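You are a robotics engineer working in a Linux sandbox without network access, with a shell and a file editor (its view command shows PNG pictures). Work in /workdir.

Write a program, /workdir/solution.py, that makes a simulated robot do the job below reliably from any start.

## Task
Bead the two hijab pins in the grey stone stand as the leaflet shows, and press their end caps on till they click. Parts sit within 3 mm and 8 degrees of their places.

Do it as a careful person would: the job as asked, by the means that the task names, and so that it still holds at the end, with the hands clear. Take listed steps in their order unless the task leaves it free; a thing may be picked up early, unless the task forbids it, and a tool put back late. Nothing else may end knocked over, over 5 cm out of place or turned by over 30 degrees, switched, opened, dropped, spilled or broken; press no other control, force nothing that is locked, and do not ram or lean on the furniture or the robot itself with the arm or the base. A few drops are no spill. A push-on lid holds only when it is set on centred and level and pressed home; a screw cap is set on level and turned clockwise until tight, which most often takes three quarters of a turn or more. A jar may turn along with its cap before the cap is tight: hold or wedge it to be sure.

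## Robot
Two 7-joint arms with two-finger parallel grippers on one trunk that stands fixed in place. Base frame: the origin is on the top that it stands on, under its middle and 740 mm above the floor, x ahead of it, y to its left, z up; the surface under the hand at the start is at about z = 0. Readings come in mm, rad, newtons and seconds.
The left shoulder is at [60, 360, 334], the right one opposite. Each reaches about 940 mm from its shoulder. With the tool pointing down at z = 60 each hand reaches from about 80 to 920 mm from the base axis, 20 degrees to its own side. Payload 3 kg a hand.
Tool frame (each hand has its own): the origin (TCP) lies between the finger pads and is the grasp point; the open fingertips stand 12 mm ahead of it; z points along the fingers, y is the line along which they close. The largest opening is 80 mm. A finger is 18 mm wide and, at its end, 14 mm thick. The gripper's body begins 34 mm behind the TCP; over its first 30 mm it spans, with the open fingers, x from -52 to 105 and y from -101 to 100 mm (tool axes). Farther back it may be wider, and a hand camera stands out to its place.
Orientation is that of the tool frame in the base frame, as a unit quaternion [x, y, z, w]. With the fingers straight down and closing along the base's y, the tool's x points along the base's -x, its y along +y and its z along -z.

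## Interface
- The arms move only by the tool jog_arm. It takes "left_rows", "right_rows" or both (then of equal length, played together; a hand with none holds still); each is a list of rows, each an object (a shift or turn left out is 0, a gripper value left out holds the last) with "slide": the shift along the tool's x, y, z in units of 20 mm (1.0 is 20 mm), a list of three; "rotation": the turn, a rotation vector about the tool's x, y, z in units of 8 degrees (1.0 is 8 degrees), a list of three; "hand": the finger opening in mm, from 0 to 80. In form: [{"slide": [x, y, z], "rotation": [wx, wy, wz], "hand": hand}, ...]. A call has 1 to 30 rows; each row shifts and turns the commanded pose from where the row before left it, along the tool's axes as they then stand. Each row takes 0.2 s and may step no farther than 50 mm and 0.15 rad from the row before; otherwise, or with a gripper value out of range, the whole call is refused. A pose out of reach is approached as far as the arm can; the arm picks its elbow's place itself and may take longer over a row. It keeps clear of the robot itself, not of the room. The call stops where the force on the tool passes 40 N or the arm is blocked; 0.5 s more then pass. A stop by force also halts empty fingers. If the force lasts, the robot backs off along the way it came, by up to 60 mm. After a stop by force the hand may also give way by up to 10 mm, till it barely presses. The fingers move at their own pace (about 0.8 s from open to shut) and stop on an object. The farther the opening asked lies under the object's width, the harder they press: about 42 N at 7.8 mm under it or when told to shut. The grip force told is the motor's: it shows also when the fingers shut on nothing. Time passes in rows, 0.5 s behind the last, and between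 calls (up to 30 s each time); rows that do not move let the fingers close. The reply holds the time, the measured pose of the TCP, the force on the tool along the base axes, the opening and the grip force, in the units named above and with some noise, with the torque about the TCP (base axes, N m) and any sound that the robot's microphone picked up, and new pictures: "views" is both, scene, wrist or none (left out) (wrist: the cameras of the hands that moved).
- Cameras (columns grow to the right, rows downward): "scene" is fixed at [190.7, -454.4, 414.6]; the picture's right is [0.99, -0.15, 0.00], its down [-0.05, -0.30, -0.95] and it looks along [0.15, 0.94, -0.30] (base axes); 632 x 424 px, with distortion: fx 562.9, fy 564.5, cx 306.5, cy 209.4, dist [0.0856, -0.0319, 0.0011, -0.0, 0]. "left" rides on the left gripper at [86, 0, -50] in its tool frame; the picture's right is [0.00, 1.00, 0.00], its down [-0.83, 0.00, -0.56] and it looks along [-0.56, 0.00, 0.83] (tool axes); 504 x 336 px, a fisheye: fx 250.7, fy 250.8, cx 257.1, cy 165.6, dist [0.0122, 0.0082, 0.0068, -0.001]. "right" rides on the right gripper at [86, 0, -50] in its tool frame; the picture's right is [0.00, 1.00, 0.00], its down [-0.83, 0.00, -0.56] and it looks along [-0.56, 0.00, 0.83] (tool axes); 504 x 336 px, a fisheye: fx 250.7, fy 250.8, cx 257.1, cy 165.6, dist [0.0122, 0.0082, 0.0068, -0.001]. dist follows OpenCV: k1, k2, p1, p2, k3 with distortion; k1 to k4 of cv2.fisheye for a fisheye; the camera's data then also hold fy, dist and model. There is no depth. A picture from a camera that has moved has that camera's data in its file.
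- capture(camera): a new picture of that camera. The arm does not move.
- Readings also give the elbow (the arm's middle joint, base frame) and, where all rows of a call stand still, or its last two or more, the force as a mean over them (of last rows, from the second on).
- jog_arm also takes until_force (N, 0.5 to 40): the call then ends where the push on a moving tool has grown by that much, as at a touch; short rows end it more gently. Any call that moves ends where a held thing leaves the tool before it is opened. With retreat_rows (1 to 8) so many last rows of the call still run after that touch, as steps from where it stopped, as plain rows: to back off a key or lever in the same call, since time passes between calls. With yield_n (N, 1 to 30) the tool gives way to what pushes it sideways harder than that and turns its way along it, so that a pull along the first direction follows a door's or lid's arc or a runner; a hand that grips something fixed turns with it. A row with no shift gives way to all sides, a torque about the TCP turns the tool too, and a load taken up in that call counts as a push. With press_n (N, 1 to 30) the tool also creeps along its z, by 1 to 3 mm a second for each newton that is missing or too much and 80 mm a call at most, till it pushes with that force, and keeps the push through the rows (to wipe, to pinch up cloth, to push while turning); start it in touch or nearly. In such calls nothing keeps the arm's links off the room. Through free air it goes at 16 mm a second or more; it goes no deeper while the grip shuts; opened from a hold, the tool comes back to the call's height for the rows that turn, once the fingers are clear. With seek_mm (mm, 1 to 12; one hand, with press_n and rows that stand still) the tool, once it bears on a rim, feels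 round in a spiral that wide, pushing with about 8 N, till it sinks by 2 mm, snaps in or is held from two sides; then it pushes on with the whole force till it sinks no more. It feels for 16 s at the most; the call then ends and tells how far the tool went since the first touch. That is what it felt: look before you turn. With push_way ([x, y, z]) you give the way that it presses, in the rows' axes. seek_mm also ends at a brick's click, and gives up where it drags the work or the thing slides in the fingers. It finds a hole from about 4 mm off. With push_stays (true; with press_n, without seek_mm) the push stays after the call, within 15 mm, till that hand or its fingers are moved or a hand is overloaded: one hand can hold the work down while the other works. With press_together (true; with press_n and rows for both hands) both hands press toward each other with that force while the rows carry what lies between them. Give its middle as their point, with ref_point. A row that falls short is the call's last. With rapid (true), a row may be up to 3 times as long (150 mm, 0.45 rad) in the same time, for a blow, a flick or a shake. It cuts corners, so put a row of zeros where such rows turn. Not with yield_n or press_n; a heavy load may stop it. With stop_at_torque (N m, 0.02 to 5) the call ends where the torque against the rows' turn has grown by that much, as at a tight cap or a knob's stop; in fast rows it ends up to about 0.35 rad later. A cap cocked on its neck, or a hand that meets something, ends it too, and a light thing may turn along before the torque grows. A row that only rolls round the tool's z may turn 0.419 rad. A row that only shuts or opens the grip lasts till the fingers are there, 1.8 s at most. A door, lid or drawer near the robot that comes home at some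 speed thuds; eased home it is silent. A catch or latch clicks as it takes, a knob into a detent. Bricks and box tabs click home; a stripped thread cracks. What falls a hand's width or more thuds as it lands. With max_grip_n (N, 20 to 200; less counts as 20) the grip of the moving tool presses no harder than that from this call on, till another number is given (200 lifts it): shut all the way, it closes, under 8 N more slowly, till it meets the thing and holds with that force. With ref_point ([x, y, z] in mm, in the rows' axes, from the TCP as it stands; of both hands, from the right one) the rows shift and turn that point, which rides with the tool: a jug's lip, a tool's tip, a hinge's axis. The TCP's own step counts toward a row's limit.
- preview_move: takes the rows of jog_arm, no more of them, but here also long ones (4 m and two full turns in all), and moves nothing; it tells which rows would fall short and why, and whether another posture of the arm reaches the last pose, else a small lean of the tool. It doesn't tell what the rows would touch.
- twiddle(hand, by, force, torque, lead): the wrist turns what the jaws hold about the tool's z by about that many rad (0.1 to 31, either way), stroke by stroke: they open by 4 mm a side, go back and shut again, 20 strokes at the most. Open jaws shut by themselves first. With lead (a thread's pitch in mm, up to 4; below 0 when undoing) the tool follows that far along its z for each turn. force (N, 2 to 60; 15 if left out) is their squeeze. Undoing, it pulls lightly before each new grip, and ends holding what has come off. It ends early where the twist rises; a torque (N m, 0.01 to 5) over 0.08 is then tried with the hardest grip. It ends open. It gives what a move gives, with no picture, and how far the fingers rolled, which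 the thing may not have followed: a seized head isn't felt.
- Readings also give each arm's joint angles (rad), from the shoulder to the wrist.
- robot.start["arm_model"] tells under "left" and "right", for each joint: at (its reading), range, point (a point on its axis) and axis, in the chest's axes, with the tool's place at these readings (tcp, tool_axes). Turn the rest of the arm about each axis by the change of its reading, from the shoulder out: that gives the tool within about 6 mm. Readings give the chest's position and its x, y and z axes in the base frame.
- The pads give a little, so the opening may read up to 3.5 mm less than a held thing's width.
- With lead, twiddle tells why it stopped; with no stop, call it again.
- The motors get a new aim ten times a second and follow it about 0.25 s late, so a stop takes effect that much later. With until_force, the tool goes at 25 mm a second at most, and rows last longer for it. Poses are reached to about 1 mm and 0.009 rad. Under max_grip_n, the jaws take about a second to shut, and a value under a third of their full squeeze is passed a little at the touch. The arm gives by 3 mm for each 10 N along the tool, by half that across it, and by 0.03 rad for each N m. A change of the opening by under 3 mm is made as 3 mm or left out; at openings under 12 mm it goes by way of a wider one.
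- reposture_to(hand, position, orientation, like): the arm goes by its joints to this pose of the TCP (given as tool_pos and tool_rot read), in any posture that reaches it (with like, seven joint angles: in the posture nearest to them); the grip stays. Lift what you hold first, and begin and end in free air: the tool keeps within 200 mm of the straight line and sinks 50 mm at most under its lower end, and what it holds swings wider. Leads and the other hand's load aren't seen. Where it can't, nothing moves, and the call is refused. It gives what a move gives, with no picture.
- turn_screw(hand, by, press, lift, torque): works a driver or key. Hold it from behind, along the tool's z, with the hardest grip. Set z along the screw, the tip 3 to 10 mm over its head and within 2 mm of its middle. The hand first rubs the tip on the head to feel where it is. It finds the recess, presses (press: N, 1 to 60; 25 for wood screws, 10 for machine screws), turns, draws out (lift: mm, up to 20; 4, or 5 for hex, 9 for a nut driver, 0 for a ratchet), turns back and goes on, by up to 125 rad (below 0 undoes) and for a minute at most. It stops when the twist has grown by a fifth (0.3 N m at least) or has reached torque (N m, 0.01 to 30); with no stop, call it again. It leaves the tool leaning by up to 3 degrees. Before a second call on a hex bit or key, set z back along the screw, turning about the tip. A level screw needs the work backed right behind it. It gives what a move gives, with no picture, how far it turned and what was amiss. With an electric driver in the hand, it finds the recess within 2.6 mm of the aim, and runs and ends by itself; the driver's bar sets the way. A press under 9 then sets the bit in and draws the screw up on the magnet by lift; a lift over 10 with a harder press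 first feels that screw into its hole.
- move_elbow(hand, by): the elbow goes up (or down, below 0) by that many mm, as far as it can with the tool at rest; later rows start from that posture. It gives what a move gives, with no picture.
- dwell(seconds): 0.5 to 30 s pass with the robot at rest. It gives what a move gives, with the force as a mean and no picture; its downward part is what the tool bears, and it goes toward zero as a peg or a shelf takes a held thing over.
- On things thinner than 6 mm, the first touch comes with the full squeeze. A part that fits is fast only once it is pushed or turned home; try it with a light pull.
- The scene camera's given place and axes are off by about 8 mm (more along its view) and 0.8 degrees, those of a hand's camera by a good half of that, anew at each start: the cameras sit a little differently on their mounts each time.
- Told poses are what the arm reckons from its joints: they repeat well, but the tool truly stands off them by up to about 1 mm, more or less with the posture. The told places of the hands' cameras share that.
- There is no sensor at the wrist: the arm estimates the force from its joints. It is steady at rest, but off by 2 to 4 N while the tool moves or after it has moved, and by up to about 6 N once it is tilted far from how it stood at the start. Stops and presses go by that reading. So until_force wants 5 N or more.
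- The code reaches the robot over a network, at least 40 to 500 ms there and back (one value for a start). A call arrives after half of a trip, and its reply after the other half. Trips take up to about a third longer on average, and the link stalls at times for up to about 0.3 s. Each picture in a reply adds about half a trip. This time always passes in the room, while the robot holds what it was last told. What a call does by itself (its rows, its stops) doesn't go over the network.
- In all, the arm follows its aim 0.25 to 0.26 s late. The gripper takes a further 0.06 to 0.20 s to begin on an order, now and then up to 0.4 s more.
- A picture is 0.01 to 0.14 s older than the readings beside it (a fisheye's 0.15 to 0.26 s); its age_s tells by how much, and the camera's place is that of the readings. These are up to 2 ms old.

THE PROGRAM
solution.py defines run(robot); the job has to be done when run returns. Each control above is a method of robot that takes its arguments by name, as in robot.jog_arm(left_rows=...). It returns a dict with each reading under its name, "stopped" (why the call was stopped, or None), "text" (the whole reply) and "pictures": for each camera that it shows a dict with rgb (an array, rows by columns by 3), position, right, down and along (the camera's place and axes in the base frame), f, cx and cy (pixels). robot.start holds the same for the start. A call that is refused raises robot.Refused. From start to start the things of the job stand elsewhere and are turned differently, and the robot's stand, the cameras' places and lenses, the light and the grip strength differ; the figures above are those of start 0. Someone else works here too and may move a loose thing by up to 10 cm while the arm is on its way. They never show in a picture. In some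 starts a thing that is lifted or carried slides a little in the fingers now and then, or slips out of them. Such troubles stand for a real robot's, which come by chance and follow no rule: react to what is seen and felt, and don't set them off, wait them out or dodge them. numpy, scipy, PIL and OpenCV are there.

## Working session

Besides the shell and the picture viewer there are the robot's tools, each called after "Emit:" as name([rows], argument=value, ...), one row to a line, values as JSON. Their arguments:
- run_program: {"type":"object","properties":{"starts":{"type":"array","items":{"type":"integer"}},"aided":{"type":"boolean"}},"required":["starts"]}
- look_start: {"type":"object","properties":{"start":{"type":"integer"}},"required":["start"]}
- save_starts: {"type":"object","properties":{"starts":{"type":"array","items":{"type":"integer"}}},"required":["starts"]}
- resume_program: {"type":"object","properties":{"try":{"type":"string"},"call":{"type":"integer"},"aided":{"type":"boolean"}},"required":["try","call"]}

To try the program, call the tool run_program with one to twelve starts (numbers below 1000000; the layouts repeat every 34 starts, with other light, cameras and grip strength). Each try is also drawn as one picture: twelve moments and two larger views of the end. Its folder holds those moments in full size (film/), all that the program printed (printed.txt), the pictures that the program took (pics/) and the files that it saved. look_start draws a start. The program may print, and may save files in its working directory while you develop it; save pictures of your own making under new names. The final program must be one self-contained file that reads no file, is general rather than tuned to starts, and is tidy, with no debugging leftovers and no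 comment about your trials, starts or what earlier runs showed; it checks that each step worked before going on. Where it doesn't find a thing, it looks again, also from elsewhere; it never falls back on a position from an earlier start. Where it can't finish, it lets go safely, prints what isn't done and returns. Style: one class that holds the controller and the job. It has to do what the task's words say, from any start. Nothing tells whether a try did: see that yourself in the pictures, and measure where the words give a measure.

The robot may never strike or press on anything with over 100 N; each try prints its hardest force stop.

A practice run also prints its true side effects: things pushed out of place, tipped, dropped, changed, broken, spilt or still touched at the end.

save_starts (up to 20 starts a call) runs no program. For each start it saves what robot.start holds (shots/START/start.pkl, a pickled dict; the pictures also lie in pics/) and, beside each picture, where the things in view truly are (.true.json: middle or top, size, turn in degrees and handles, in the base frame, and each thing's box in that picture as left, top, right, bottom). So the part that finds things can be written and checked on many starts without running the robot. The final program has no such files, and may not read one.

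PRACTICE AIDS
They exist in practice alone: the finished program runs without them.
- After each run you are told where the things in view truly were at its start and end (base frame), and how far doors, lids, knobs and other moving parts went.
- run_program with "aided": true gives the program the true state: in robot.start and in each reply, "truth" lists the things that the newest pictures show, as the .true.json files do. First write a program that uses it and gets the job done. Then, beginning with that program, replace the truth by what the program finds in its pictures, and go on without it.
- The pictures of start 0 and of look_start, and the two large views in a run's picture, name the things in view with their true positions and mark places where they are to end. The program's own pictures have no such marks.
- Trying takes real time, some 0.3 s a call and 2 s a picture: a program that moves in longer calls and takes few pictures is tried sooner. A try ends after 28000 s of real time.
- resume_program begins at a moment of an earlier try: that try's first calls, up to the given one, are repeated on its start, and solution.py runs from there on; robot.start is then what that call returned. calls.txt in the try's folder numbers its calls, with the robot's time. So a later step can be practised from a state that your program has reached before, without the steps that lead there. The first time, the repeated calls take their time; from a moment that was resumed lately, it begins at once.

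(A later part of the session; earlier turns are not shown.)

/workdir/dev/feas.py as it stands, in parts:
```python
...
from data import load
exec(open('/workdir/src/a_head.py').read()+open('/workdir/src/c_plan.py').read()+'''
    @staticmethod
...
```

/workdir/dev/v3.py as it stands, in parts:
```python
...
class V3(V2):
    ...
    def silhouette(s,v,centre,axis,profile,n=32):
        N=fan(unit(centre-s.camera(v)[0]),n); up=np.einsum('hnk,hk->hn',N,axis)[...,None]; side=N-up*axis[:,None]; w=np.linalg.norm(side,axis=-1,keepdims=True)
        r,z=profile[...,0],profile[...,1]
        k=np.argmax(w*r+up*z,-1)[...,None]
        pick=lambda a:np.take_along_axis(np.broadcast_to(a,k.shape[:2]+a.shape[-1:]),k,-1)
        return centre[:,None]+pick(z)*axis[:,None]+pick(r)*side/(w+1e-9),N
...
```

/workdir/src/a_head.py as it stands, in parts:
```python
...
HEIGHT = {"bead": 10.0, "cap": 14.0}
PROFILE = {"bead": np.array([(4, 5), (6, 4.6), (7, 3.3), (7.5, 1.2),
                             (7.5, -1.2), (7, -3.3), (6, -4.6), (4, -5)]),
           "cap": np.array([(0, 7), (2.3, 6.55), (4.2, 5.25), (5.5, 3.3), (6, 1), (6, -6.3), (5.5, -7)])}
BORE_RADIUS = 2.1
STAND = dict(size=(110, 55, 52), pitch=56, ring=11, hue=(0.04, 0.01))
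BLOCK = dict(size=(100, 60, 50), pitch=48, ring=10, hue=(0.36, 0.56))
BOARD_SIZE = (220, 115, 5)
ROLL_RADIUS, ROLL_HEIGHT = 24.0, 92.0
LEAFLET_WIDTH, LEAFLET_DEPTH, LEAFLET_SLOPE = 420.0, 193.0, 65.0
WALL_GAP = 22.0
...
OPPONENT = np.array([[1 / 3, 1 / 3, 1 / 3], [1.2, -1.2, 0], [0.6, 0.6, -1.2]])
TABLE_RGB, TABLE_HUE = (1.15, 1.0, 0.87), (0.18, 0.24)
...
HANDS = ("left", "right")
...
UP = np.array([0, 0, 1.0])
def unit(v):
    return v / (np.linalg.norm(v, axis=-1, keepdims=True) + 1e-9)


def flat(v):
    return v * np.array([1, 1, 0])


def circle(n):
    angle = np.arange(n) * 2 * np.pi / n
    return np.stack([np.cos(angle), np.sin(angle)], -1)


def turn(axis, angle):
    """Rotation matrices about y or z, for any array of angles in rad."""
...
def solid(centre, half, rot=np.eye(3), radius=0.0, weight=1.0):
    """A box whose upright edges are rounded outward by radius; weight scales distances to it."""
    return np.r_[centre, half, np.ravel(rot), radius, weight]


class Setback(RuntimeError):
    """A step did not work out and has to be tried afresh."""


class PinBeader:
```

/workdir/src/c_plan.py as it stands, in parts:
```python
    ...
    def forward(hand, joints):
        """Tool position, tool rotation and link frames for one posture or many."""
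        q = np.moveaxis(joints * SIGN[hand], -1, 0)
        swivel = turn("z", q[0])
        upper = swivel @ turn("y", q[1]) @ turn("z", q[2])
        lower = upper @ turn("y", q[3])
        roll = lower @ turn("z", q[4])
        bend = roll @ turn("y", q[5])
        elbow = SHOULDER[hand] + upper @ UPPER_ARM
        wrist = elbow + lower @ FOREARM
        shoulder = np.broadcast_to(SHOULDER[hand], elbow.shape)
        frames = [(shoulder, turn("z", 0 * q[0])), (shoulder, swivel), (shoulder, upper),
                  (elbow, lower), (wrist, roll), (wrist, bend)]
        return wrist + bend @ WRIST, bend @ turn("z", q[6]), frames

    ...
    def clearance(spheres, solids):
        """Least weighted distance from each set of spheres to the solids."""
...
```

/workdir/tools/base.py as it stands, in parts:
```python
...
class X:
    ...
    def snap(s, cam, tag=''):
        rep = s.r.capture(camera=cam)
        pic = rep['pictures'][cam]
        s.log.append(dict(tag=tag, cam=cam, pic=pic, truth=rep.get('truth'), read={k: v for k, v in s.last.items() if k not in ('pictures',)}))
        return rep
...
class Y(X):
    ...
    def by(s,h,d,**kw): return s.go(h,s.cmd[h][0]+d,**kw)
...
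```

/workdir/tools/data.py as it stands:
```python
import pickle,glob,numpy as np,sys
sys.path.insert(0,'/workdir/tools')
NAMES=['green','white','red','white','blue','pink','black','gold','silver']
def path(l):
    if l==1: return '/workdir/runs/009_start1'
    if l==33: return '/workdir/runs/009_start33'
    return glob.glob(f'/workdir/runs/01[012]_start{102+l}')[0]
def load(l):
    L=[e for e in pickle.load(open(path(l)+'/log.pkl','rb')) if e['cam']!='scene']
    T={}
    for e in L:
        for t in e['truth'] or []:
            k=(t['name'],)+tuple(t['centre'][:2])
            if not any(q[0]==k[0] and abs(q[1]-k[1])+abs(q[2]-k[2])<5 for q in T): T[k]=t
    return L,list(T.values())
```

```bash
cd /workdir; cat > src/b_see.py <<'E'
    # ------------------------------------------------------------------ pictures

    def look(self, hand):
        """A picture from a hand at rest."""
        self.state = self.robot.dwell(seconds=0.5)
        return self.view(hand, self.robot.capture(camera=hand)["pictures"][hand])

    def view(self, hand, picture):
        view = SimpleNamespace(
            hand=hand, pos=np.array(picture["position"], float),
            axes=np.array([picture["right"], picture["down"], picture["along"]], float),
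            centre=np.array([picture["cx"], picture["cy"]]), focal=np.array([picture["f"], picture["fy"]]),
            lens=np.r_[picture["dist"][::-1], 1], rgb=cv2.GaussianBlur(picture["rgb"].astype(np.float32), (0, 0), 0.6))
        self.develop(view)
        return view

    def develop(self, view):
        view.img = (view.rgb * self.gain[view.hand] @ OPPONENT.T).astype(np.float32)

    def balance(self, views):
        """Take out each camera's brightness and colour cast, going by the table top."""
        points = self.grid(0, 8)[22:64, 30:80]
        for hand in HANDS:
            table = [self.sample(v.rgb, self.project(v, points))[self.sees(v, points)] for v in views if v.hand == hand]
            self.gain[hand] = TABLE_RGB / np.median(np.concatenate(table), 0)
        for view in views:
            self.develop(view)

    def camera(self, view):
        """The camera's place and axes, corrected for how it sits on its mount."""
        mount = self.mount[view.hand]
        return view.pos + mount[:3] @ view.axes, cv2.Rodrigues(mount[3:])[0] @ view.axes

    def project(self, view, points):
        pos, axes = self.camera(view)
        local = (points - pos) @ axes.T
        r = np.hypot(local[..., 0], local[..., 1]) + 1e-9
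        angle = np.arctan2(r, local[..., 2])
        return view.centre + view.focal * local[..., :2] * (angle * np.polyval(view.lens, angle ** 2) / r)[..., None]

    def sees(self, view, points, far=480):
        """Whether points are in the picture, near enough and not behind the fingers."""
        pixels = self.project(view, points)
        u, v = pixels[..., 0], pixels[..., 1]
        return ((u > 5) & (u < 498) & (v > 5) & (v < 232) & (np.linalg.norm(pixels - view.centre, axis=-1) < 262)
                & (np.linalg.norm(points - view.pos, axis=-1) < far))

    @staticmethod
    def sample(image, pixels):
        grid = pixels.astype(np.float32).reshape(-1, pixels.shape[-2], 2)
        values = cv2.remap(image, grid, None, cv2.INTER_LINEAR, borderMode=cv2.BORDER_REPLICATE)
        return values.reshape(pixels.shape[:-1] + image.shape[2:])

    @staticmethod
    def contrast(a, b):
        return np.linalg.norm(a - b, axis=-1) / (a[..., 0] + b[..., 0] + 0.3)

    @staticmethod
    def hue(colour):
        return colour[..., 1:] / (colour[..., :1] + 0.02)

    @staticmethod
    def grid(z, step):
        x, y = np.meshgrid(np.arange(-20, 700, step), np.arange(-130, 740, step), indexing="ij")
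        return np.dstack([x, y, np.full(x.shape, float(z))])

    def top_view(self, views, z):
        """A map of the level z: what stands at that height is sharp in it."""
        points = self.grid(z, 2)
        seen = np.array([self.sees(v, points, 560) for v in views])[..., None]
        layers = np.sort(np.where(seen, [self.sample(v.img, self.project(v, points)) for v in views], np.inf), 0)
        count = seen.sum(0, keepdims=True)
        middle = sum(np.take_along_axis(layers, np.maximum(count - k, 0) // 2, 0)[0] for k in (0, 1)) / 2
        return points, np.where(count[0] > 0, middle, OPPONENT @ TABLE_RGB).astype(np.float32)

    # ------------------------------------------------------------------ calibration

    def sighting(self, view, point):
        """The ray on which a view shows a point, in the camera's own axes."""
        pos, axes = self.camera(view)
        return view, unit(axes @ (point - pos))

    def on_level(self, sighting, z):
        view, ray = sighting
        pos, axes = self.camera(view)
        ray = ray @ axes
        return pos + ray * (z - pos[2]) / ray[2]

    def calibrate(self):
        """Fit the cameras' mounts, and the marks' places, to all sightings of the marks."""
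        seen = [(k, view, ray, mark.blur) for k, mark in enumerate(self.marks) for view, ray in mark.sightings]
        if not seen:
            return
        which, rays, blur = (np.array([s[i] for s in seen]) for i in (0, 2, 3))
        arm = np.array([HANDS.index(s[1].hand) for s in seen])
        pos, axes = np.array([s[1].pos for s in seen]), np.array([s[1].axes for s in seen])
        height, doubt = np.array([(mark.height, mark.doubt) for mark in self.marks]).T
        spread = np.array([4, 4, 8, 0.008, 0.008, 0.008])

        def misfit(x):
            mounts, points = x[:12].reshape(2, 6) * spread, x[12:].reshape(-1, 3)
            local = np.einsum("nij,nj->ni", axes, points[which] - pos) - mounts[arm, :3]
            local = Rotation.from_rotvec(mounts[arm, 3:]).apply(local)
            reach = np.linalg.norm(local, axis=1, keepdims=True)
            off = (local - rays * reach) / np.hypot(0.25, blur[:, None] * reach / 250)
            return np.r_[x[:12], (points[:, 2] - height) / doubt, off.ravel()]

        start = np.concatenate([self.mount[hand] / spread for hand in HANDS] + [mark.pos for mark in self.marks])
        x = least_squares(misfit, start, loss="soft_l1", max_nfev=25).x
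        self.mount = dict(zip(HANDS, x[:12].reshape(2, 6) * spread))
        for mark, point in zip(self.marks, x[12:].reshape(-1, 3)):
            mark.pos = point

    # ------------------------------------------------------------------ fitting outlines

    @staticmethod
    def search(score, start, span, rounds=8, count=240):
        """Maximise a score of many guesses at once by sampling ever closer round the best."""
        rng = np.random.default_rng(0)
        guesses = start + np.array(span) * rng.uniform(-1, 1, (4 * count, len(span)))
        guesses[0] = start
        for _ in range(rounds):
            scores = score(guesses)
            elite = guesses[np.argsort(-scores)[:count // 12]]
            parents = elite[(rng.random(count) ** 2 * len(elite)).astype(int)]
            guesses = np.r_[elite, parents + 0.6 * elite.std(0) * rng.normal(size=parents.shape)]
        return elite[0], float(scores.max())

    @staticmethod
    def fan(axis, count):
        """Evenly spread directions square to an axis."""
        a = unit(np.cross(axis, (0.31, 0.57, 0.76)))
        ring = circle(count)
        return a[..., None, :] * ring[:, :1] + np.cross(axis, a)[..., None, :] * ring[:, 1:]

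    def edges(self, view, points, normals):
        """How clearly the picture changes across each point of an outline."""
        pixels = self.project(view, points)
        across = unit(self.project(view, points + 0.3 * normals) - pixels)
        return np.sqrt(self.contrast(self.sample(view.img, pixels + across), self.sample(view.img, pixels - across)))

    def rim(self, view, centres, radius, axes=UP):
        normals = self.fan(axes, 24)
        return self.edges(view, centres[:, None] + radius * normals, normals).mean(1)

    def part_score(self, view, kind, centres, axes, between=None):
        """How well a bead or cap shows at each pose; between is the line of fingers that hide its sides."""
        sight = unit(centres - self.camera(view)[0])
        normals = self.fan(sight, 32)
        along = np.einsum("hnk,hk->hn", normals, axes)[..., None]
        outward = normals - along * axes[:, None]
        width = np.linalg.norm(outward, axis=-1, keepdims=True)
        widest = PROFILE[kind][np.argmax(width * PROFILE[kind][:, 0] + along * PROFILE[kind][:, 1], -1)]
        outline = centres[:, None] + widest[..., 1:] * axes[:, None] + widest[..., :1] * unit(outward)
        weight = np.ones(outline.shape[:2]) if between is None else np.clip(4.5 - 5 * abs(normals @ between), 0, 1)
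        score = (self.edges(view, outline, normals) * weight).sum(1) / weight.sum(1)
        if kind == "bead":
            facing = -(sight * axes).sum(1)
            mouth = centres + np.sign(facing)[:, None] * axes * HEIGHT[kind] / 2
            score += 0.5 * np.minimum(abs(facing) / 0.4, 1) * (self.rim(view, mouth, BORE_RADIUS, axes) - 0.25)
        return score

    def box_score(self, view, box, poses):
        """How well a box's top edge, and its two rings if it has any, show at each (x, y, yaw)."""
        half, steps = np.array(box.size) / 2, np.linspace(-0.9, 0.9, 12)
        normals = np.repeat([(1, 0, 0), (-1, 0, 0), (0, 1, 0), (0, -1, 0)], len(steps), 0)
        outline = (normals + np.cross(UP, normals) * np.tile(steps, 4)[:, None]) * half
        rot = np.swapaxes(turn("z", poses[:, 2]), 1, 2)
        top = np.c_[poses[:, :2], np.full(len(poses), box.size[2])]
        points = top[:, None] + outline @ rot
        seen = self.sees(view, points, 560)
        score = (self.edges(view, points, normals @ rot) * seen).sum(1) / np.maximum(seen.sum(1), 12)
        for side in (-1, 1) if box.ring else ():
            centres = top + side * box.pitch / 2 * rot[:, 0]
            score += 0.5 * self.rim(view, centres, box.ring) * self.sees(view, centres, 560)
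        return score

    def colour(self, views, point, radius):
        """Brightness against the surroundings, hue and unevenness of a round patch."""
        found = []
        for view in views:
            ring = self.fan(unit(point - view.pos), 16)
            inner = self.sample(view.img, self.project(view, point + ring * np.array([0.8, 1])[:, None, None] * radius))
            inner = inner.reshape(-1, 3)
            outer = self.sample(view.img, self.project(view, point + ring * 13))
            middle = np.median(inner, 0)
            found.append([np.log((middle[0] + 0.02) / (np.median(outer[:, 0]) + 0.02)), *self.hue(middle),
                          inner[:, 0].std() / (middle[0] + 0.1)])
        return np.median(found, 0)

    # ------------------------------------------------------------------ finding things

    def discs(self, view, z, radius, step, on_table):
        """Round patches of a given size at the level z in one view, as (score, sighting)."""
        points = self.grid(z, step)
        top = self.sample(view.img, self.project(view, points))
        soft = cv2.GaussianBlur(top, (0, 0), 1.0)
        plain = np.clip(2 - np.linalg.norm(self.hue(soft) - TABLE_HUE, axis=-1) / 0.09, 0, 1).astype(np.float32)

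        def shifted(image, by):
            return cv2.warpAffine(image, np.array([[1, 0, -by[1] / step], [0, 1, -by[0] / step]]),
                                  image.shape[1::-1], borderMode=cv2.BORDER_REPLICATE)

        change, around = [], []
        for way in circle(12):
            outside = shifted(soft, way * (radius + 4))
            change.append(np.maximum(self.contrast(shifted(top, way * (radius - 2.5)), outside),
                                     0.7 * self.contrast(shifted(top, way * (radius - 5)), outside)))
            around.append(shifted(plain, way * (radius + 7)))
        score = np.sqrt(np.sort(change, 0)[1:6]).mean(0) * (np.sort(around, 0)[4:8].mean(0) if on_table else 1)
        score = cv2.GaussianBlur(score, (0, 0), 1.0)
        peaks = (score == maximum_filter(score, int(2 * radius / step) | 1)) & (score > 0.2) & self.sees(view, points)
        return [(s, self.sighting(view, point)) for s, point in zip(score[peaks], points[peaks])]

    def gather(self, hits, views, z, reach):
        """Marks where most of the views that cover a spot agree on a patch."""
        hits = sorted(hits, key=lambda hit: -hit[0])
        points = np.array([self.on_level(hit[1], z) for hit in hits]).reshape(-1, 3)
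        left, marks = np.ones(len(hits), bool), []
        for k, point in enumerate(points):
            if not left[k]:
                continue
            for _ in range(2):
                near = left & (np.linalg.norm(points - point, axis=1) <= reach)
                point = points[near].mean(0)
            left &= ~near
            sightings = list({id(hits[j][1][0]): hits[j][1] for j in np.nonzero(near)[0][::-1]}.values())
            if len(sightings) >= max(2, 0.45 * sum(self.sees(view, point) for view in views)):
                marks.append(SimpleNamespace(pos=point, height=z, doubt=2.5, blur=0.8, sightings=sightings))
        return marks

    @staticmethod
    def rectangle(points, feature, limit, size, allowed):
        """The (x, y, yaw) at which a feature rises most all round a rectangle; no edge counts over limit."""
        slope = np.array(np.gradient(cv2.GaussianBlur(feature.astype(np.float32), (0, 0), 1.0)))
        slope *= limit / np.maximum(np.hypot(*slope), limit)
        source = -(np.gradient(slope[0], axis=0) + np.gradient(slope[1], axis=1)).astype(np.float32)
        offsets = 2.0 * np.moveaxis(np.mgrid[-64:65, -64:65], 0, -1)
        best = (-np.inf,)
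        for yaw in np.radians(np.arange(0, 180, 2)):
            inside = (np.array(size[:2]) / 2 - abs(offsets @ turn("z", yaw)[:2, :2])).min(-1)
            fit = cv2.filter2D(source, -1, np.clip(inside / 2 + 0.5, 0, 1).astype(np.float32)) * allowed
            best = max(best, (fit.max(), *points.reshape(-1, 3)[fit.argmax(), :2], yaw))
        return np.array(best[1:])

    def fit_box(self, box, views, span):
        pose, score = self.search(lambda p: sum(self.box_score(v, box, p) for v in views) / len(views),
                                  np.r_[box.pos[:2], box.yaw], (span, span, span / 70))
        return np.r_[pose[:2], 0], pose[2], score

    def find_box(self, shape, views):
        """The stand, the block or the board; a ringed box's yaw points from its gold to its silver end."""
        box = SimpleNamespace(**shape)
        points, top = self.top_view(views, box.size[2])
        if box.ring:
            feature, limit = np.exp(-((self.hue(top) - box.hue) ** 2).sum(-1) / 0.03), 0.12
        else:
            feature, limit = np.log(top[..., 0] + 0.05), 0.015
        allowed = self.clearance(np.dstack([points, 0 * points[..., 0]])[:, :, None], self.room[1:]) > 10
        x, y, box.yaw = self.rectangle(points, feature, limit, box.size, allowed)
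        box.pos = np.array([x, y, 0])
        views = [v for v in views if self.sees(v, box.pos + box.size[2] * UP, 560)]
        if not views:
            return None
        box.pos, box.yaw, box.score = self.fit_box(box, views, 6)
        box.views = views
        return box

    @staticmethod
    def seat(box, metal):
        """The middle of a box's ring for the gold or the silver pin."""
        return box.pos + turn("z", box.yaw) @ (box.pitch / (-2 if metal == "gold" else 2), 0, box.size[2])

    def yellowness(self, views, point, radius):
        ring = point + radius * self.fan(UP, 16)
        return np.mean([np.median(self.hue(self.sample(v.img, self.project(v, ring)))[:, 1]) for v in views])

    def find_room(self, views):
        """The table, the wall on the left, the leaflets ahead and the other job's things on the right."""
        points, top = self.top_view(views, 0)
        x, y, light = points[:, 0, 0], points[0, :, 1], np.log(top[..., 0] + 0.05)
        drop = gaussian_filter1d(np.median(np.gradient(light[(x > 130) & (x < 480)], axis=1), 0), 1.5)
        edge = y[np.argmin(np.where((y > 450) & (y < 725), drop, 0))]

        rise = np.clip(np.gradient(light, axis=0), 0, 0.15).astype(np.float32)
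        ahead = x[(x > 440) & (x < 670)]
        best = (-1,)
        for slant in np.arange(-0.16, 0.16, 0.01):
            lines = np.dstack(np.broadcast_arrays(np.arange(len(y)), (ahead[:, None] - slant * (y - 300) - x[0]) / 2))
            fit = cv2.blur(self.sample(rise, lines), (int(LEAFLET_WIDTH / 2), 1), borderType=cv2.BORDER_CONSTANT)
            fit *= (y > edge - 400) & (y < edge - LEAFLET_WIDTH / 2 + 20)
            i, j = np.unravel_index(fit.argmax(), fit.shape)
            best = max(best, (fit.max(), ahead[i] - slant * (y[j] - 300), y[j], slant))
        foot = np.array([best[1], best[2], 0])
        face = turn("z", best[3]) @ turn("y", np.radians(90 - LEAFLET_SLOPE))
        self.room = [TABLE, solid((400, edge + WALL_GAP + 500, 0), (2000, 500, 2000)),
                     solid(foot + face @ (98, 0, 130), (100, LEAFLET_WIDTH / 2 + 8, 180), face),
                     solid((foot[0] + LEAFLET_DEPTH + 500, 0, 0), (500, 2000, 2000))]

        hits = [hit for view in views for hit in self.discs(view, ROLL_HEIGHT, ROLL_RADIUS, 3.0, False)]
        rolls = []
        for mark in self.gather(hits, views, ROLL_HEIGHT, 8):
            near = [v for v in views if self.sees(v, mark.pos)] or views
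            pos, score = self.search(lambda p: sum(self.rim(v, p, ROLL_RADIUS) for v in near) / len(near),
                                     mark.pos, (5, 5, 0), 5, 120)
            self.dbg.append((pos, score, len(near)))
            if score > 0.27 and pos[0] < foot[0] - 40 and pos[1] < edge - 400:
                rolls.append(pos)
        if not rolls:
            raise Setback("the rolled hijabs are not in sight")
        (near, _, _), (far, row, _) = np.min(rolls, 0), np.max(rolls, 0)
        self.room += [solid(((near + far) / 2, row - 500, 0), ((far - near) / 2, 500, ROLL_HEIGHT + 3), radius=ROLL_RADIUS + 3),
                      solid((far + 300, row - 510, 0), (300, 500, 70)),
                      solid((foot[0] + 190, row - 510, 0), (200, 500, 270))]
        self.dbg.append((edge, foot, best[3], near, far, row))

E
python3 - <<'E'
s=open('/workdir/src/a_head.py').read()
s=s.replace('BOARD_SIZE = (220, 115, 5)','BOARD = dict(size=(220, 115, 5), ring=0)')
s=s.replace('''class Setback(''','''TABLE = solid((400, 0, -50), (2000, 2000, 50), weight=12)


class Setback(''')
open('/workdir/src/a_head.py','w').write(s)
E
cat > dev/build.py <<'E'
import glob
def source(): return ''.join(open(f).read() for f in sorted(glob.glob('/workdir/src/*.py')))
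E
cat > dev/t_survey.py <<'E'
import sys,time,pickle; sys.path[:0]=['/workdir/tools','/workdir/dev']
from data import load; import build
exec(build.source()); np.set_printoptions(precision=1,suppress=True,linewidth=200)
OUT={}
for l in range(int(sys.argv[1]),34,2):
    L,T=load(l); s=PinBeader.__new__(PinBeader); s.mount={h:np.zeros(6) for h in HANDS}; s.gain={h:1 for h in HANDS}; s.dbg=[]; t0=time.time()
    g=lambda n:[t for t in T if t['name']==n]
    vs=[s.view(e['cam'],e['pic']) for e in L]; s.balance(vs)
    hits=[h for v in vs for h in s.discs(v,7,7,1.6,True)]
    for reach in (13,6):
        s.marks=[m for m in s.gather(hits,vs,7,reach) if len(m.sightings)>3]; s.calibrate()
    s.find_room(vs); edge,foot,sl,near,far,row=s.dbg[-1]
    RO=np.array([t['centre'] for t in g('rolled hijab')]); lf=max(g('leaflet'),key=lambda t:t['centre'][1]); tf=flat(np.array(lf['centre']))-turn('z',np.radians(lf['yaw']+90))[:,0]*96.5
    tr=[np.linalg.norm(RO[:,:2]-p[:2],axis=1).min()<8 or p[1]<RO[:,1].max()-60 for p,_,_ in s.dbg[:-1]]; sc=np.array([d[1] for d in s.dbg[:-1]]); tr=np.array(tr)
    o=f"{l} edge {edge-RO[:,1].max()-575:.0f} foot {(foot-tf)[:2]} {np.degrees(sl)-lf['yaw']-90:.1f} roll {near-RO[:,0].min():.0f} {far-RO[:,0].max():.0f} {row-RO[:,1].max():.0f} {np.sort(sc[tr])[:2].round(2).tolist()} fp {sc[~tr].max(initial=0):.2f}"
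    for sh,n in((STAND,'pin stand'),(BLOCK,'wooden block'),(BOARD,'bead board')):
        b=s.find_box(sh,vs); t=g(n)[0]; o+=f" | {np.linalg.norm((b.pos-t['centre'])[:2]):.1f} {(np.degrees(b.yaw)-t['yaw']+90)%180-90:.1f} s{b.score:.2f}"
        if b.ring:
            gold=(b.pos+turn('z',np.radians(t['yaw']))@(-28,0,0)) if n=='pin stand' else np.array(max(g('hijab pin'),key=lambda t:t['size'][2])['centre'])
            P=sorted([s.seat(b,m) for m in('gold','silver')],key=lambda p:np.linalg.norm((p-gold)[:2]))
            Y=[s.yellowness(b.views,p,8.5) if n=='pin stand' else s.yellowness(b.views,p+6*UP,3.5) for p in P]; o+=f" y{Y[0]:.2f}/{Y[1]:.2f}"
    print(o,round(time.time()-t0),flush=True)
    OUT[l]=(s.mount,s.gain,[m.pos for m in s.gather(hits,vs,7,6)],s.room)
pickle.dump(OUT,open(f'/workdir/out/s_{sys.argv[1]}.pkl','wb'))
E
export OMP_NUM_THREADS=1; python3 dev/t_survey.py 0 > /tmp/o0 & python3 dev/t_survey.py 1 > /tmp/o1; wait; sort -n /tmp/o0 /tmp/o1
```

```text
0 edge 3 foot [3.5 3. ] 0.0 roll -0 -0 0 [0.23, 0.24] fp 0.28 | 0.6 0.2 s0.67 y0.95/0.03 | 0.8 0.2 s0.87 y0.79/-0.02 | 1.0 0.2 s0.30 10
1 edge 1 foot [ 1.5 -1. ] 0.0 roll 1 1 2 [0.24, 0.34] fp 0.24 | 0.7 -0.3 s0.82 y0.85/0.03 | 0.7 -0.1 s0.93 y0.92/0.07 | 1.8 -0.3 s0.28 10
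2 edge 3 foot [2.5 3.4] 0.7 roll 0 80 3 [0.23, 0.25] fp 0.27 | 1.2 -0.7 s0.75 y0.86/0.03 | 1.4 0.4 s0.88 y0.94/0.08 | 1.0 0.0 s0.26 9
3 edge 3 foot [2.  1.7] 0.1 roll 1 1 2 [0.3, 0.33] fp 0.24 | 0.4 0.5 s0.69 y0.58/0.05 | 0.6 0.3 s0.83 y0.84/0.07 | 1.0 0.2 s0.24 9
4 edge 1 foot [ 1.3 -1. ] 0.6 roll -0 0 1 [0.28, 0.28] fp 0.22 | 1.2 0.0 s0.80 y0.73/0.00 | 0.8 0.1 s0.94 y0.78/0.04 | 0.5 0.2 s0.26 9
5 edge 5 foot [2.  1.4] -0.3 roll 0 1 1 [0.24, 0.26] fp 0.22 | 1.0 0.5 s0.77 y1.00/0.07 | 1.4 0.4 s0.94 y0.90/0.04 | 1.0 -0.1 s0.28 10
6 edge 5 foot [3.5 9. ] 0.0 roll 1 1 1 [0.24, 0.25] fp 0.24 | 2.0 -0.4 s0.75 y0.80/0.10 | 1.2 0.1 s0.91 y0.83/0.13 | 1.7 -0.1 s0.27 9
7 edge 3 foot [2.9 5.3] -0.6 roll 0 1 1 [0.23, 0.25] fp 0.24 | 1.2 -0.3 s0.75 y0.90/0.06 | 0.7 0.4 s0.94 y0.86/0.03 | 0.9 0.1 s0.27 9
8 edge 3 foot [1.6 0.6] -0.3 roll -0 -0 0 [0.25, 0.31] fp 0.25 | 1.4 -0.2 s0.89 y0.91/0.01 | 1.1 -0.4 s0.90 y0.93/0.04 | 0.8 0.2 s0.32 9
9 edge 3 foot [-0.5 -2. ] 0.0 roll 0 -0 4 [0.3, 0.31] fp 0.26 | 1.3 -0.3 s0.81 y0.92/-0.05 | 0.6 -0.3 s0.92 y0.92/0.04 | 1.4 -0.0 s0.31 9
10 edge 3 foot [ 3.  -1.7] -0.1 roll -0 0 0 [0.26, 0.29] fp 0.21 | 0.9 0.3 s0.80 y0.93/0.08 | 1.3 0.2 s0.91 y0.84/0.11 | 1.2 0.0 s0.27 9
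11 edge 5 foot [ 4.1 -4.7] -0.1 roll 1 2 1 [0.24, 0.24] fp 0.19 | 1.5 -0.5 s0.83 y0.97/0.08 | 0.7 0.2 s0.92 y0.97/0.08 | 1.5 -0.1 s0.28 9
12 edge 1 foot [1.2 4.7] 0.1 roll 0 1 23 [0.26, 0.27] fp 0.27 | 0.7 -0.4 s0.81 y0.84/0.06 | 0.9 -0.1 s0.96 y0.85/0.05 | 0.4 0.0 s0.26 9
13 edge 3 foot [0.5 2. ] 0.0 roll -0 0 2 [0.22, 0.25] fp 0.00 | 1.0 -0.3 s0.86 y0.86/0.02 | 0.9 -0.0 s0.94 y0.83/0.08 | 1.5 -0.0 s0.29 9
14 edge 3 foot [4.5 1.7] -1.0 roll -0 1 -0 [0.2, 0.21] fp 0.24 | 1.3 0.5 s0.80 y0.77/0.07 | 1.2 0.5 s0.97 y0.80/0.09 | 1.3 0.3 s0.26 9
15 edge 3 foot [5.1 2.3] -0.1 roll 1 2 0 [0.24, 0.26] fp 0.28 | 1.1 0.5 s0.83 y0.88/0.01 | 1.2 0.5 s0.84 y0.87/0.02 | 2.2 0.1 s0.28 9
16 edge 5 foot [3.5 0.3] -0.1 roll 1 2 2 [0.24, 0.31] fp 0.25 | 1.2 0.5 s0.76 y0.93/0.00 | 1.0 0.4 s0.94 y0.99/0.05 | 1.3 -0.0 s0.28 9
17 edge 3 foot [0.4 0.6] -0.3 roll 0 -0 1 [0.25, 0.27] fp 0.23 | 1.0 0.1 s0.81 y0.95/0.02 | 1.6 -0.3 s0.98 y0.91/0.06 | 0.8 -0.3 s0.29 9
18 edge 3 foot [ 2.5 -2. ] 0.0 roll 1 87 1 [0.25, 0.28] fp 0.26 | 0.5 0.0 s0.85 y0.97/0.03 | 1.1 0.3 s0.92 y0.93/0.06 | 1.5 -0.3 s0.31 9
19 edge 3 foot [1.6 5.4] -0.3 roll 2 2 1 [0.23, 0.26] fp 0.24 | 0.8 -0.3 s0.73 y0.80/0.04 | 1.3 -0.2 s0.94 y0.77/0.06 | 1.8 0.2 s0.25 9
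20 edge 5 foot [3.  3.1] -0.7 roll 0 1 2 [0.22, 0.24] fp 0.23 | 1.0 -0.2 s0.80 y0.98/0.09 | 0.4 -0.3 s0.96 y0.87/0.10 | 1.4 -0.5 s0.28 10
21 edge 1 foot [ 1.5 -4. ] 0.0 roll -0 -0 0 [0.23, 0.27] fp 0.23 | 0.7 0.1 s0.78 y1.00/0.02 | 1.0 -0.5 s0.86 y0.98/0.00 | 1.6 0.6 s0.25 10
22 edge 1 foot [ 2.9 -1.6] 0.3 roll -1 1 1 [0.24, 0.27] fp 0.25 | 1.1 -0.1 s0.77 y0.90/0.10 | 1.4 -0.4 s0.93 y0.94/0.06 | 1.3 0.0 s0.26 9
23 edge 1 foot [1.5 0. ] 0.0 roll -1 -0 0 [0.3, 0.36] fp 0.24 | 1.0 0.4 s0.63 y0.92/0.06 | 0.6 -0.4 s0.86 y0.83/0.05 | 1.7 -0.0 s0.28 10
24 edge 3 foot [ 3.5 -2. ] 0.0 roll -0 82 1 [0.23, 0.24] fp 0.24 | 0.9 -0.3 s0.91 y0.77/0.03 | 0.9 0.2 s1.02 y0.88/0.06 | 1.0 -0.1 s0.28 10
25 edge 3 foot [1.5 2. ] 0.0 roll 0 0 2 [0.3, 0.37] fp 0.22 | 0.2 -0.4 s0.80 y0.95/-0.00 | 0.3 0.2 s0.89 y0.87/0.03 | 0.2 0.1 s0.28 10
26 edge 3 foot [-0.5  2. ] 0.0 roll 1 0 1 [0.24, 0.27] fp 0.23 | 1.0 -0.1 s0.71 y0.91/0.05 | 0.4 -0.4 s0.90 y0.94/0.03 | 0.7 -0.1 s0.26 10
27 edge 5 foot [1.  3.6] 0.3 roll 2 1 3 [0.21, 0.24] fp 0.23 | 0.7 0.0 s0.79 y0.81/0.06 | 1.5 -0.0 s0.96 y0.91/0.11 | 1.3 0.1 s0.26 10
28 edge 3 foot [0.2 1.4] -0.3 roll -1 -1 2 [0.24, 0.27] fp 0.25 | 1.8 -0.6 s0.85 y0.87/-0.06 | 1.0 0.0 s0.97 y0.90/-0.01 | 0.8 -0.1 s0.29 10
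29 edge 3 foot [ 2.8 -2.4] 0.3 roll -1 -0 1 [0.29, 0.35] fp 0.27 | 0.2 0.5 s0.81 y0.87/0.09 | 0.7 -0.1 s0.93 y0.85/0.11 | 0.8 0.3 s0.26 10
30 edge 3 foot [ 0.5 -4.7] 1.0 roll 2 1 4 [0.3, 0.34] fp 0.22 | 1.0 0.3 s0.77 y0.84/0.04 | 1.8 -0.3 s0.88 y0.85/0.07 | 0.4 -0.3 s0.24 9
31 edge 3 foot [1.5 0.4] 0.2 roll 1 1 2 [0.29, 0.33] fp 0.25 | 0.9 0.4 s0.73 y0.60/0.03 | 0.9 -0.4 s0.91 y0.84/0.06 | 0.4 0.1 s0.27 9
32 edge 3 foot [4.8 0. ] 0.6 roll 1 1 1 [0.22, 0.23] fp 0.19 | 0.9 -0.2 s0.72 y0.86/-0.02 | 0.6 0.5 s0.95 y0.80/0.02 | 1.8 -0.1 s0.27 10
33 edge 1 foot [0.5 0.3] 0.4 roll -0 -0 0 [0.32, 0.37] fp 0.00 | 0.6 -0.4 s0.75 y0.84/0.00 | 1.1 -0.2 s0.91 y0.89/0.03 | 1.7 -0.1 s0.28 10
```

```bash
cd /workdir; cat > dev/t_col.py <<'E'
import sys,time,pickle; sys.path[:0]=['/workdir/tools','/workdir/dev']
from data import load,NAMES; import build
from functools import cmp_to_key
exec(build.source()); np.set_printoptions(precision=2,suppress=True,linewidth=200)
S={**pickle.load(open('out/s_0.pkl','rb')),**pickle.load(open('out/s_1.pkl','rb'))}; F=[]
for l in range(int(sys.argv[1]),34,2):
    L,T=load(l); s=PinBeader.__new__(PinBeader); s.mount,s.gain,C,s.room=S[l]
    vs=[s.view(e['cam'],e['pic']) for e in L]
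    P=[t for t in T if t['name'] in('bead','end cap')]; X=np.array([t['centre'] for t in P]); before=np.zeros((9,9))
    for e in L:
        o=[np.linalg.norm(X-t['centre'],axis=1).argmin() for t in e['truth'] if t['name'] in('bead','end cap')]
        for i,a in enumerate(o): before[a,o[i+1:]]=1
    for _ in range(3): before=np.minimum(before+before@before,1)
    rank=before.sum(0).argsort().argsort()
    bx=[solid(flat(np.array(t['centre'])),np.array(t['size'])/2,turn('z',np.radians(t['yaw']))) for t in T if t['name'] in('pin stand','wooden block')]
    for c in C:
        if s.clearance(np.r_[c,0][None],s.room[1:]+bx)<4: continue
        near=sorted([v for v in vs if s.sees(v,c)],key=lambda v:np.linalg.norm(v.pos-c))[:4]
        r={k:s.search(lambda p:sum(s.part_score(v,k,p,np.tile(UP,(len(p),1))) for v in near)/len(near),c,(3,3,4),5,96) for k in('bead','cap')}
        d=np.linalg.norm(X[:,:2]-c[:2],axis=1); name=NAMES[rank[d.argmin()]] if d.min()<7 else 'none'
        p=max(r.values(),key=lambda a:a[1])[0]
        F.append((name,l,c,np.r_[s.colour(near,p,4.6),r['bead'][1],r['cap'][1],len(near)]))
pickle.dump(F,open(f'out/c_{sys.argv[1]}.pkl','wb'))
E
export OMP_NUM_THREADS=1; python3 dev/t_col.py 0 & python3 dev/t_col.py 1; wait; cat > /tmp/a.py <<'E'
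import pickle,numpy as np
np.set_printoptions(precision=2,suppress=True,linewidth=200)
F=pickle.load(open('out/c_0.pkl','rb'))+pickle.load(open('out/c_1.pkl','rb'))
for n in ['green','white','red','blue','pink','black','gold','silver','none']:
    A=np.array([f[3] for f in F if f[0]==n]); print(n,len(A),*np.percentile(A,[0,50,100],0).T)
for f in sorted([f for f in F if f[0]=='none'],key=lambda f:-f[3][4:6].max())[:8]: print(f[1:])
E
python3 /tmp/a.py
```

```text
green 34 [-0.47 -0.32 -0.13] [-0.68 -0.6  -0.44] [0.09 0.11 0.17] [0.07 0.11 0.17] [0.5  0.56 0.68] [0.4  0.45 0.49] [4. 4. 4.]
white 68 [0.4  0.53 0.68] [0.05 0.08 0.1 ] [0.09 0.12 0.16] [0.04 0.07 0.12] [0.32 0.5  0.6 ] [0.33 0.42 0.46] [4. 4. 4.]
red 34 [-0.42 -0.27 -0.07] [1.03 1.12 1.3 ] [0.5  0.55 0.65] [0.06 0.1  0.16] [0.49 0.59 0.68] [0.43 0.47 0.5 ] [3. 4. 4.]
blue 34 [-0.38 -0.19 -0.04] [-0.23 -0.19 -0.13] [-0.83 -0.71 -0.59] [0.06 0.09 0.15] [0.53 0.61 0.69] [0.46 0.49 0.53] [3. 4. 4.]
pink 34 [0.03 0.29 0.41] [0.45 0.5  0.55] [0.14 0.18 0.21] [0.04 0.09 0.13] [0.39 0.49 0.55] [0.34 0.39 0.43] [4. 4. 4.]
black 34 [-1.06 -0.77 -0.55] [0.07 0.1  0.14] [0.05 0.1  0.15] [0.1  0.13 0.2 ] [0.49 0.58 0.67] [0.41 0.48 0.54] [2. 4. 4.]
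gold 34 [-0.54 -0.35 -0.17] [0.43 0.51 0.56] [0.89 1.06 1.16] [0.2  0.34 0.47] [0.45 0.54 0.59] [0.38 0.47 0.5 ] [3. 4. 4.]
silver 35 [-0.17 -0.02  0.2 ] [0.07 0.11 0.16] [0.07 0.14 0.2 ] [0.2  0.32 0.44] [0.31 0.36 0.43] [0.28 0.31 0.35] [4. 4. 4.]
none 203 [-0.86 -0.19  0.49] [0.05 0.16 0.29] [0.03 0.21 0.41] [0.02 0.08 0.5 ] [0.09 0.18 0.34] [0.15 0.22 0.33] [1. 4. 4.]
(31, array([ 82.1 , 532.56,   7.  ]), array([-0.86,  0.26,  0.31,  0.17,  0.34,  0.33,  2.  ], dtype=float32))
(17, array([ 59.73, 449.78,   7.  ]), array([0.49, 0.13, 0.14, 0.06, 0.27, 0.31, 2.  ], dtype=float32))
(11, array([260.99, 393.71,   7.  ]), array([-0.45,  0.13,  0.17,  0.14,  0.24,  0.31,  4.  ], dtype=float32))
(28, array([ 58.45, 462.03,   7.  ]), array([-0.47,  0.27,  0.35,  0.12,  0.29,  0.31,  2.  ], dtype=float32))
(28, array([ 78.44, 452.46,   7.  ]), array([-0.54,  0.25,  0.28,  0.5 ,  0.31,  0.3 ,  2.  ], dtype=float32))
(31, array([ 79.25, 451.8 ,   7.  ]), array([-0.51,  0.25,  0.33,  0.36,  0.3 ,  0.27,  2.  ], dtype=float32))
(33, array([431.19, 125.45,   7.  ]), array([-0.42,  0.14,  0.21,  0.11,  0.28,  0.3 ,  4.  ], dtype=float32))
(7, array([496.1 , 469.19,   7.  ]), array([-0.28,  0.21,  0.29,  0.11,  0.26,  0.29,  4.  ], dtype=float32))
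```

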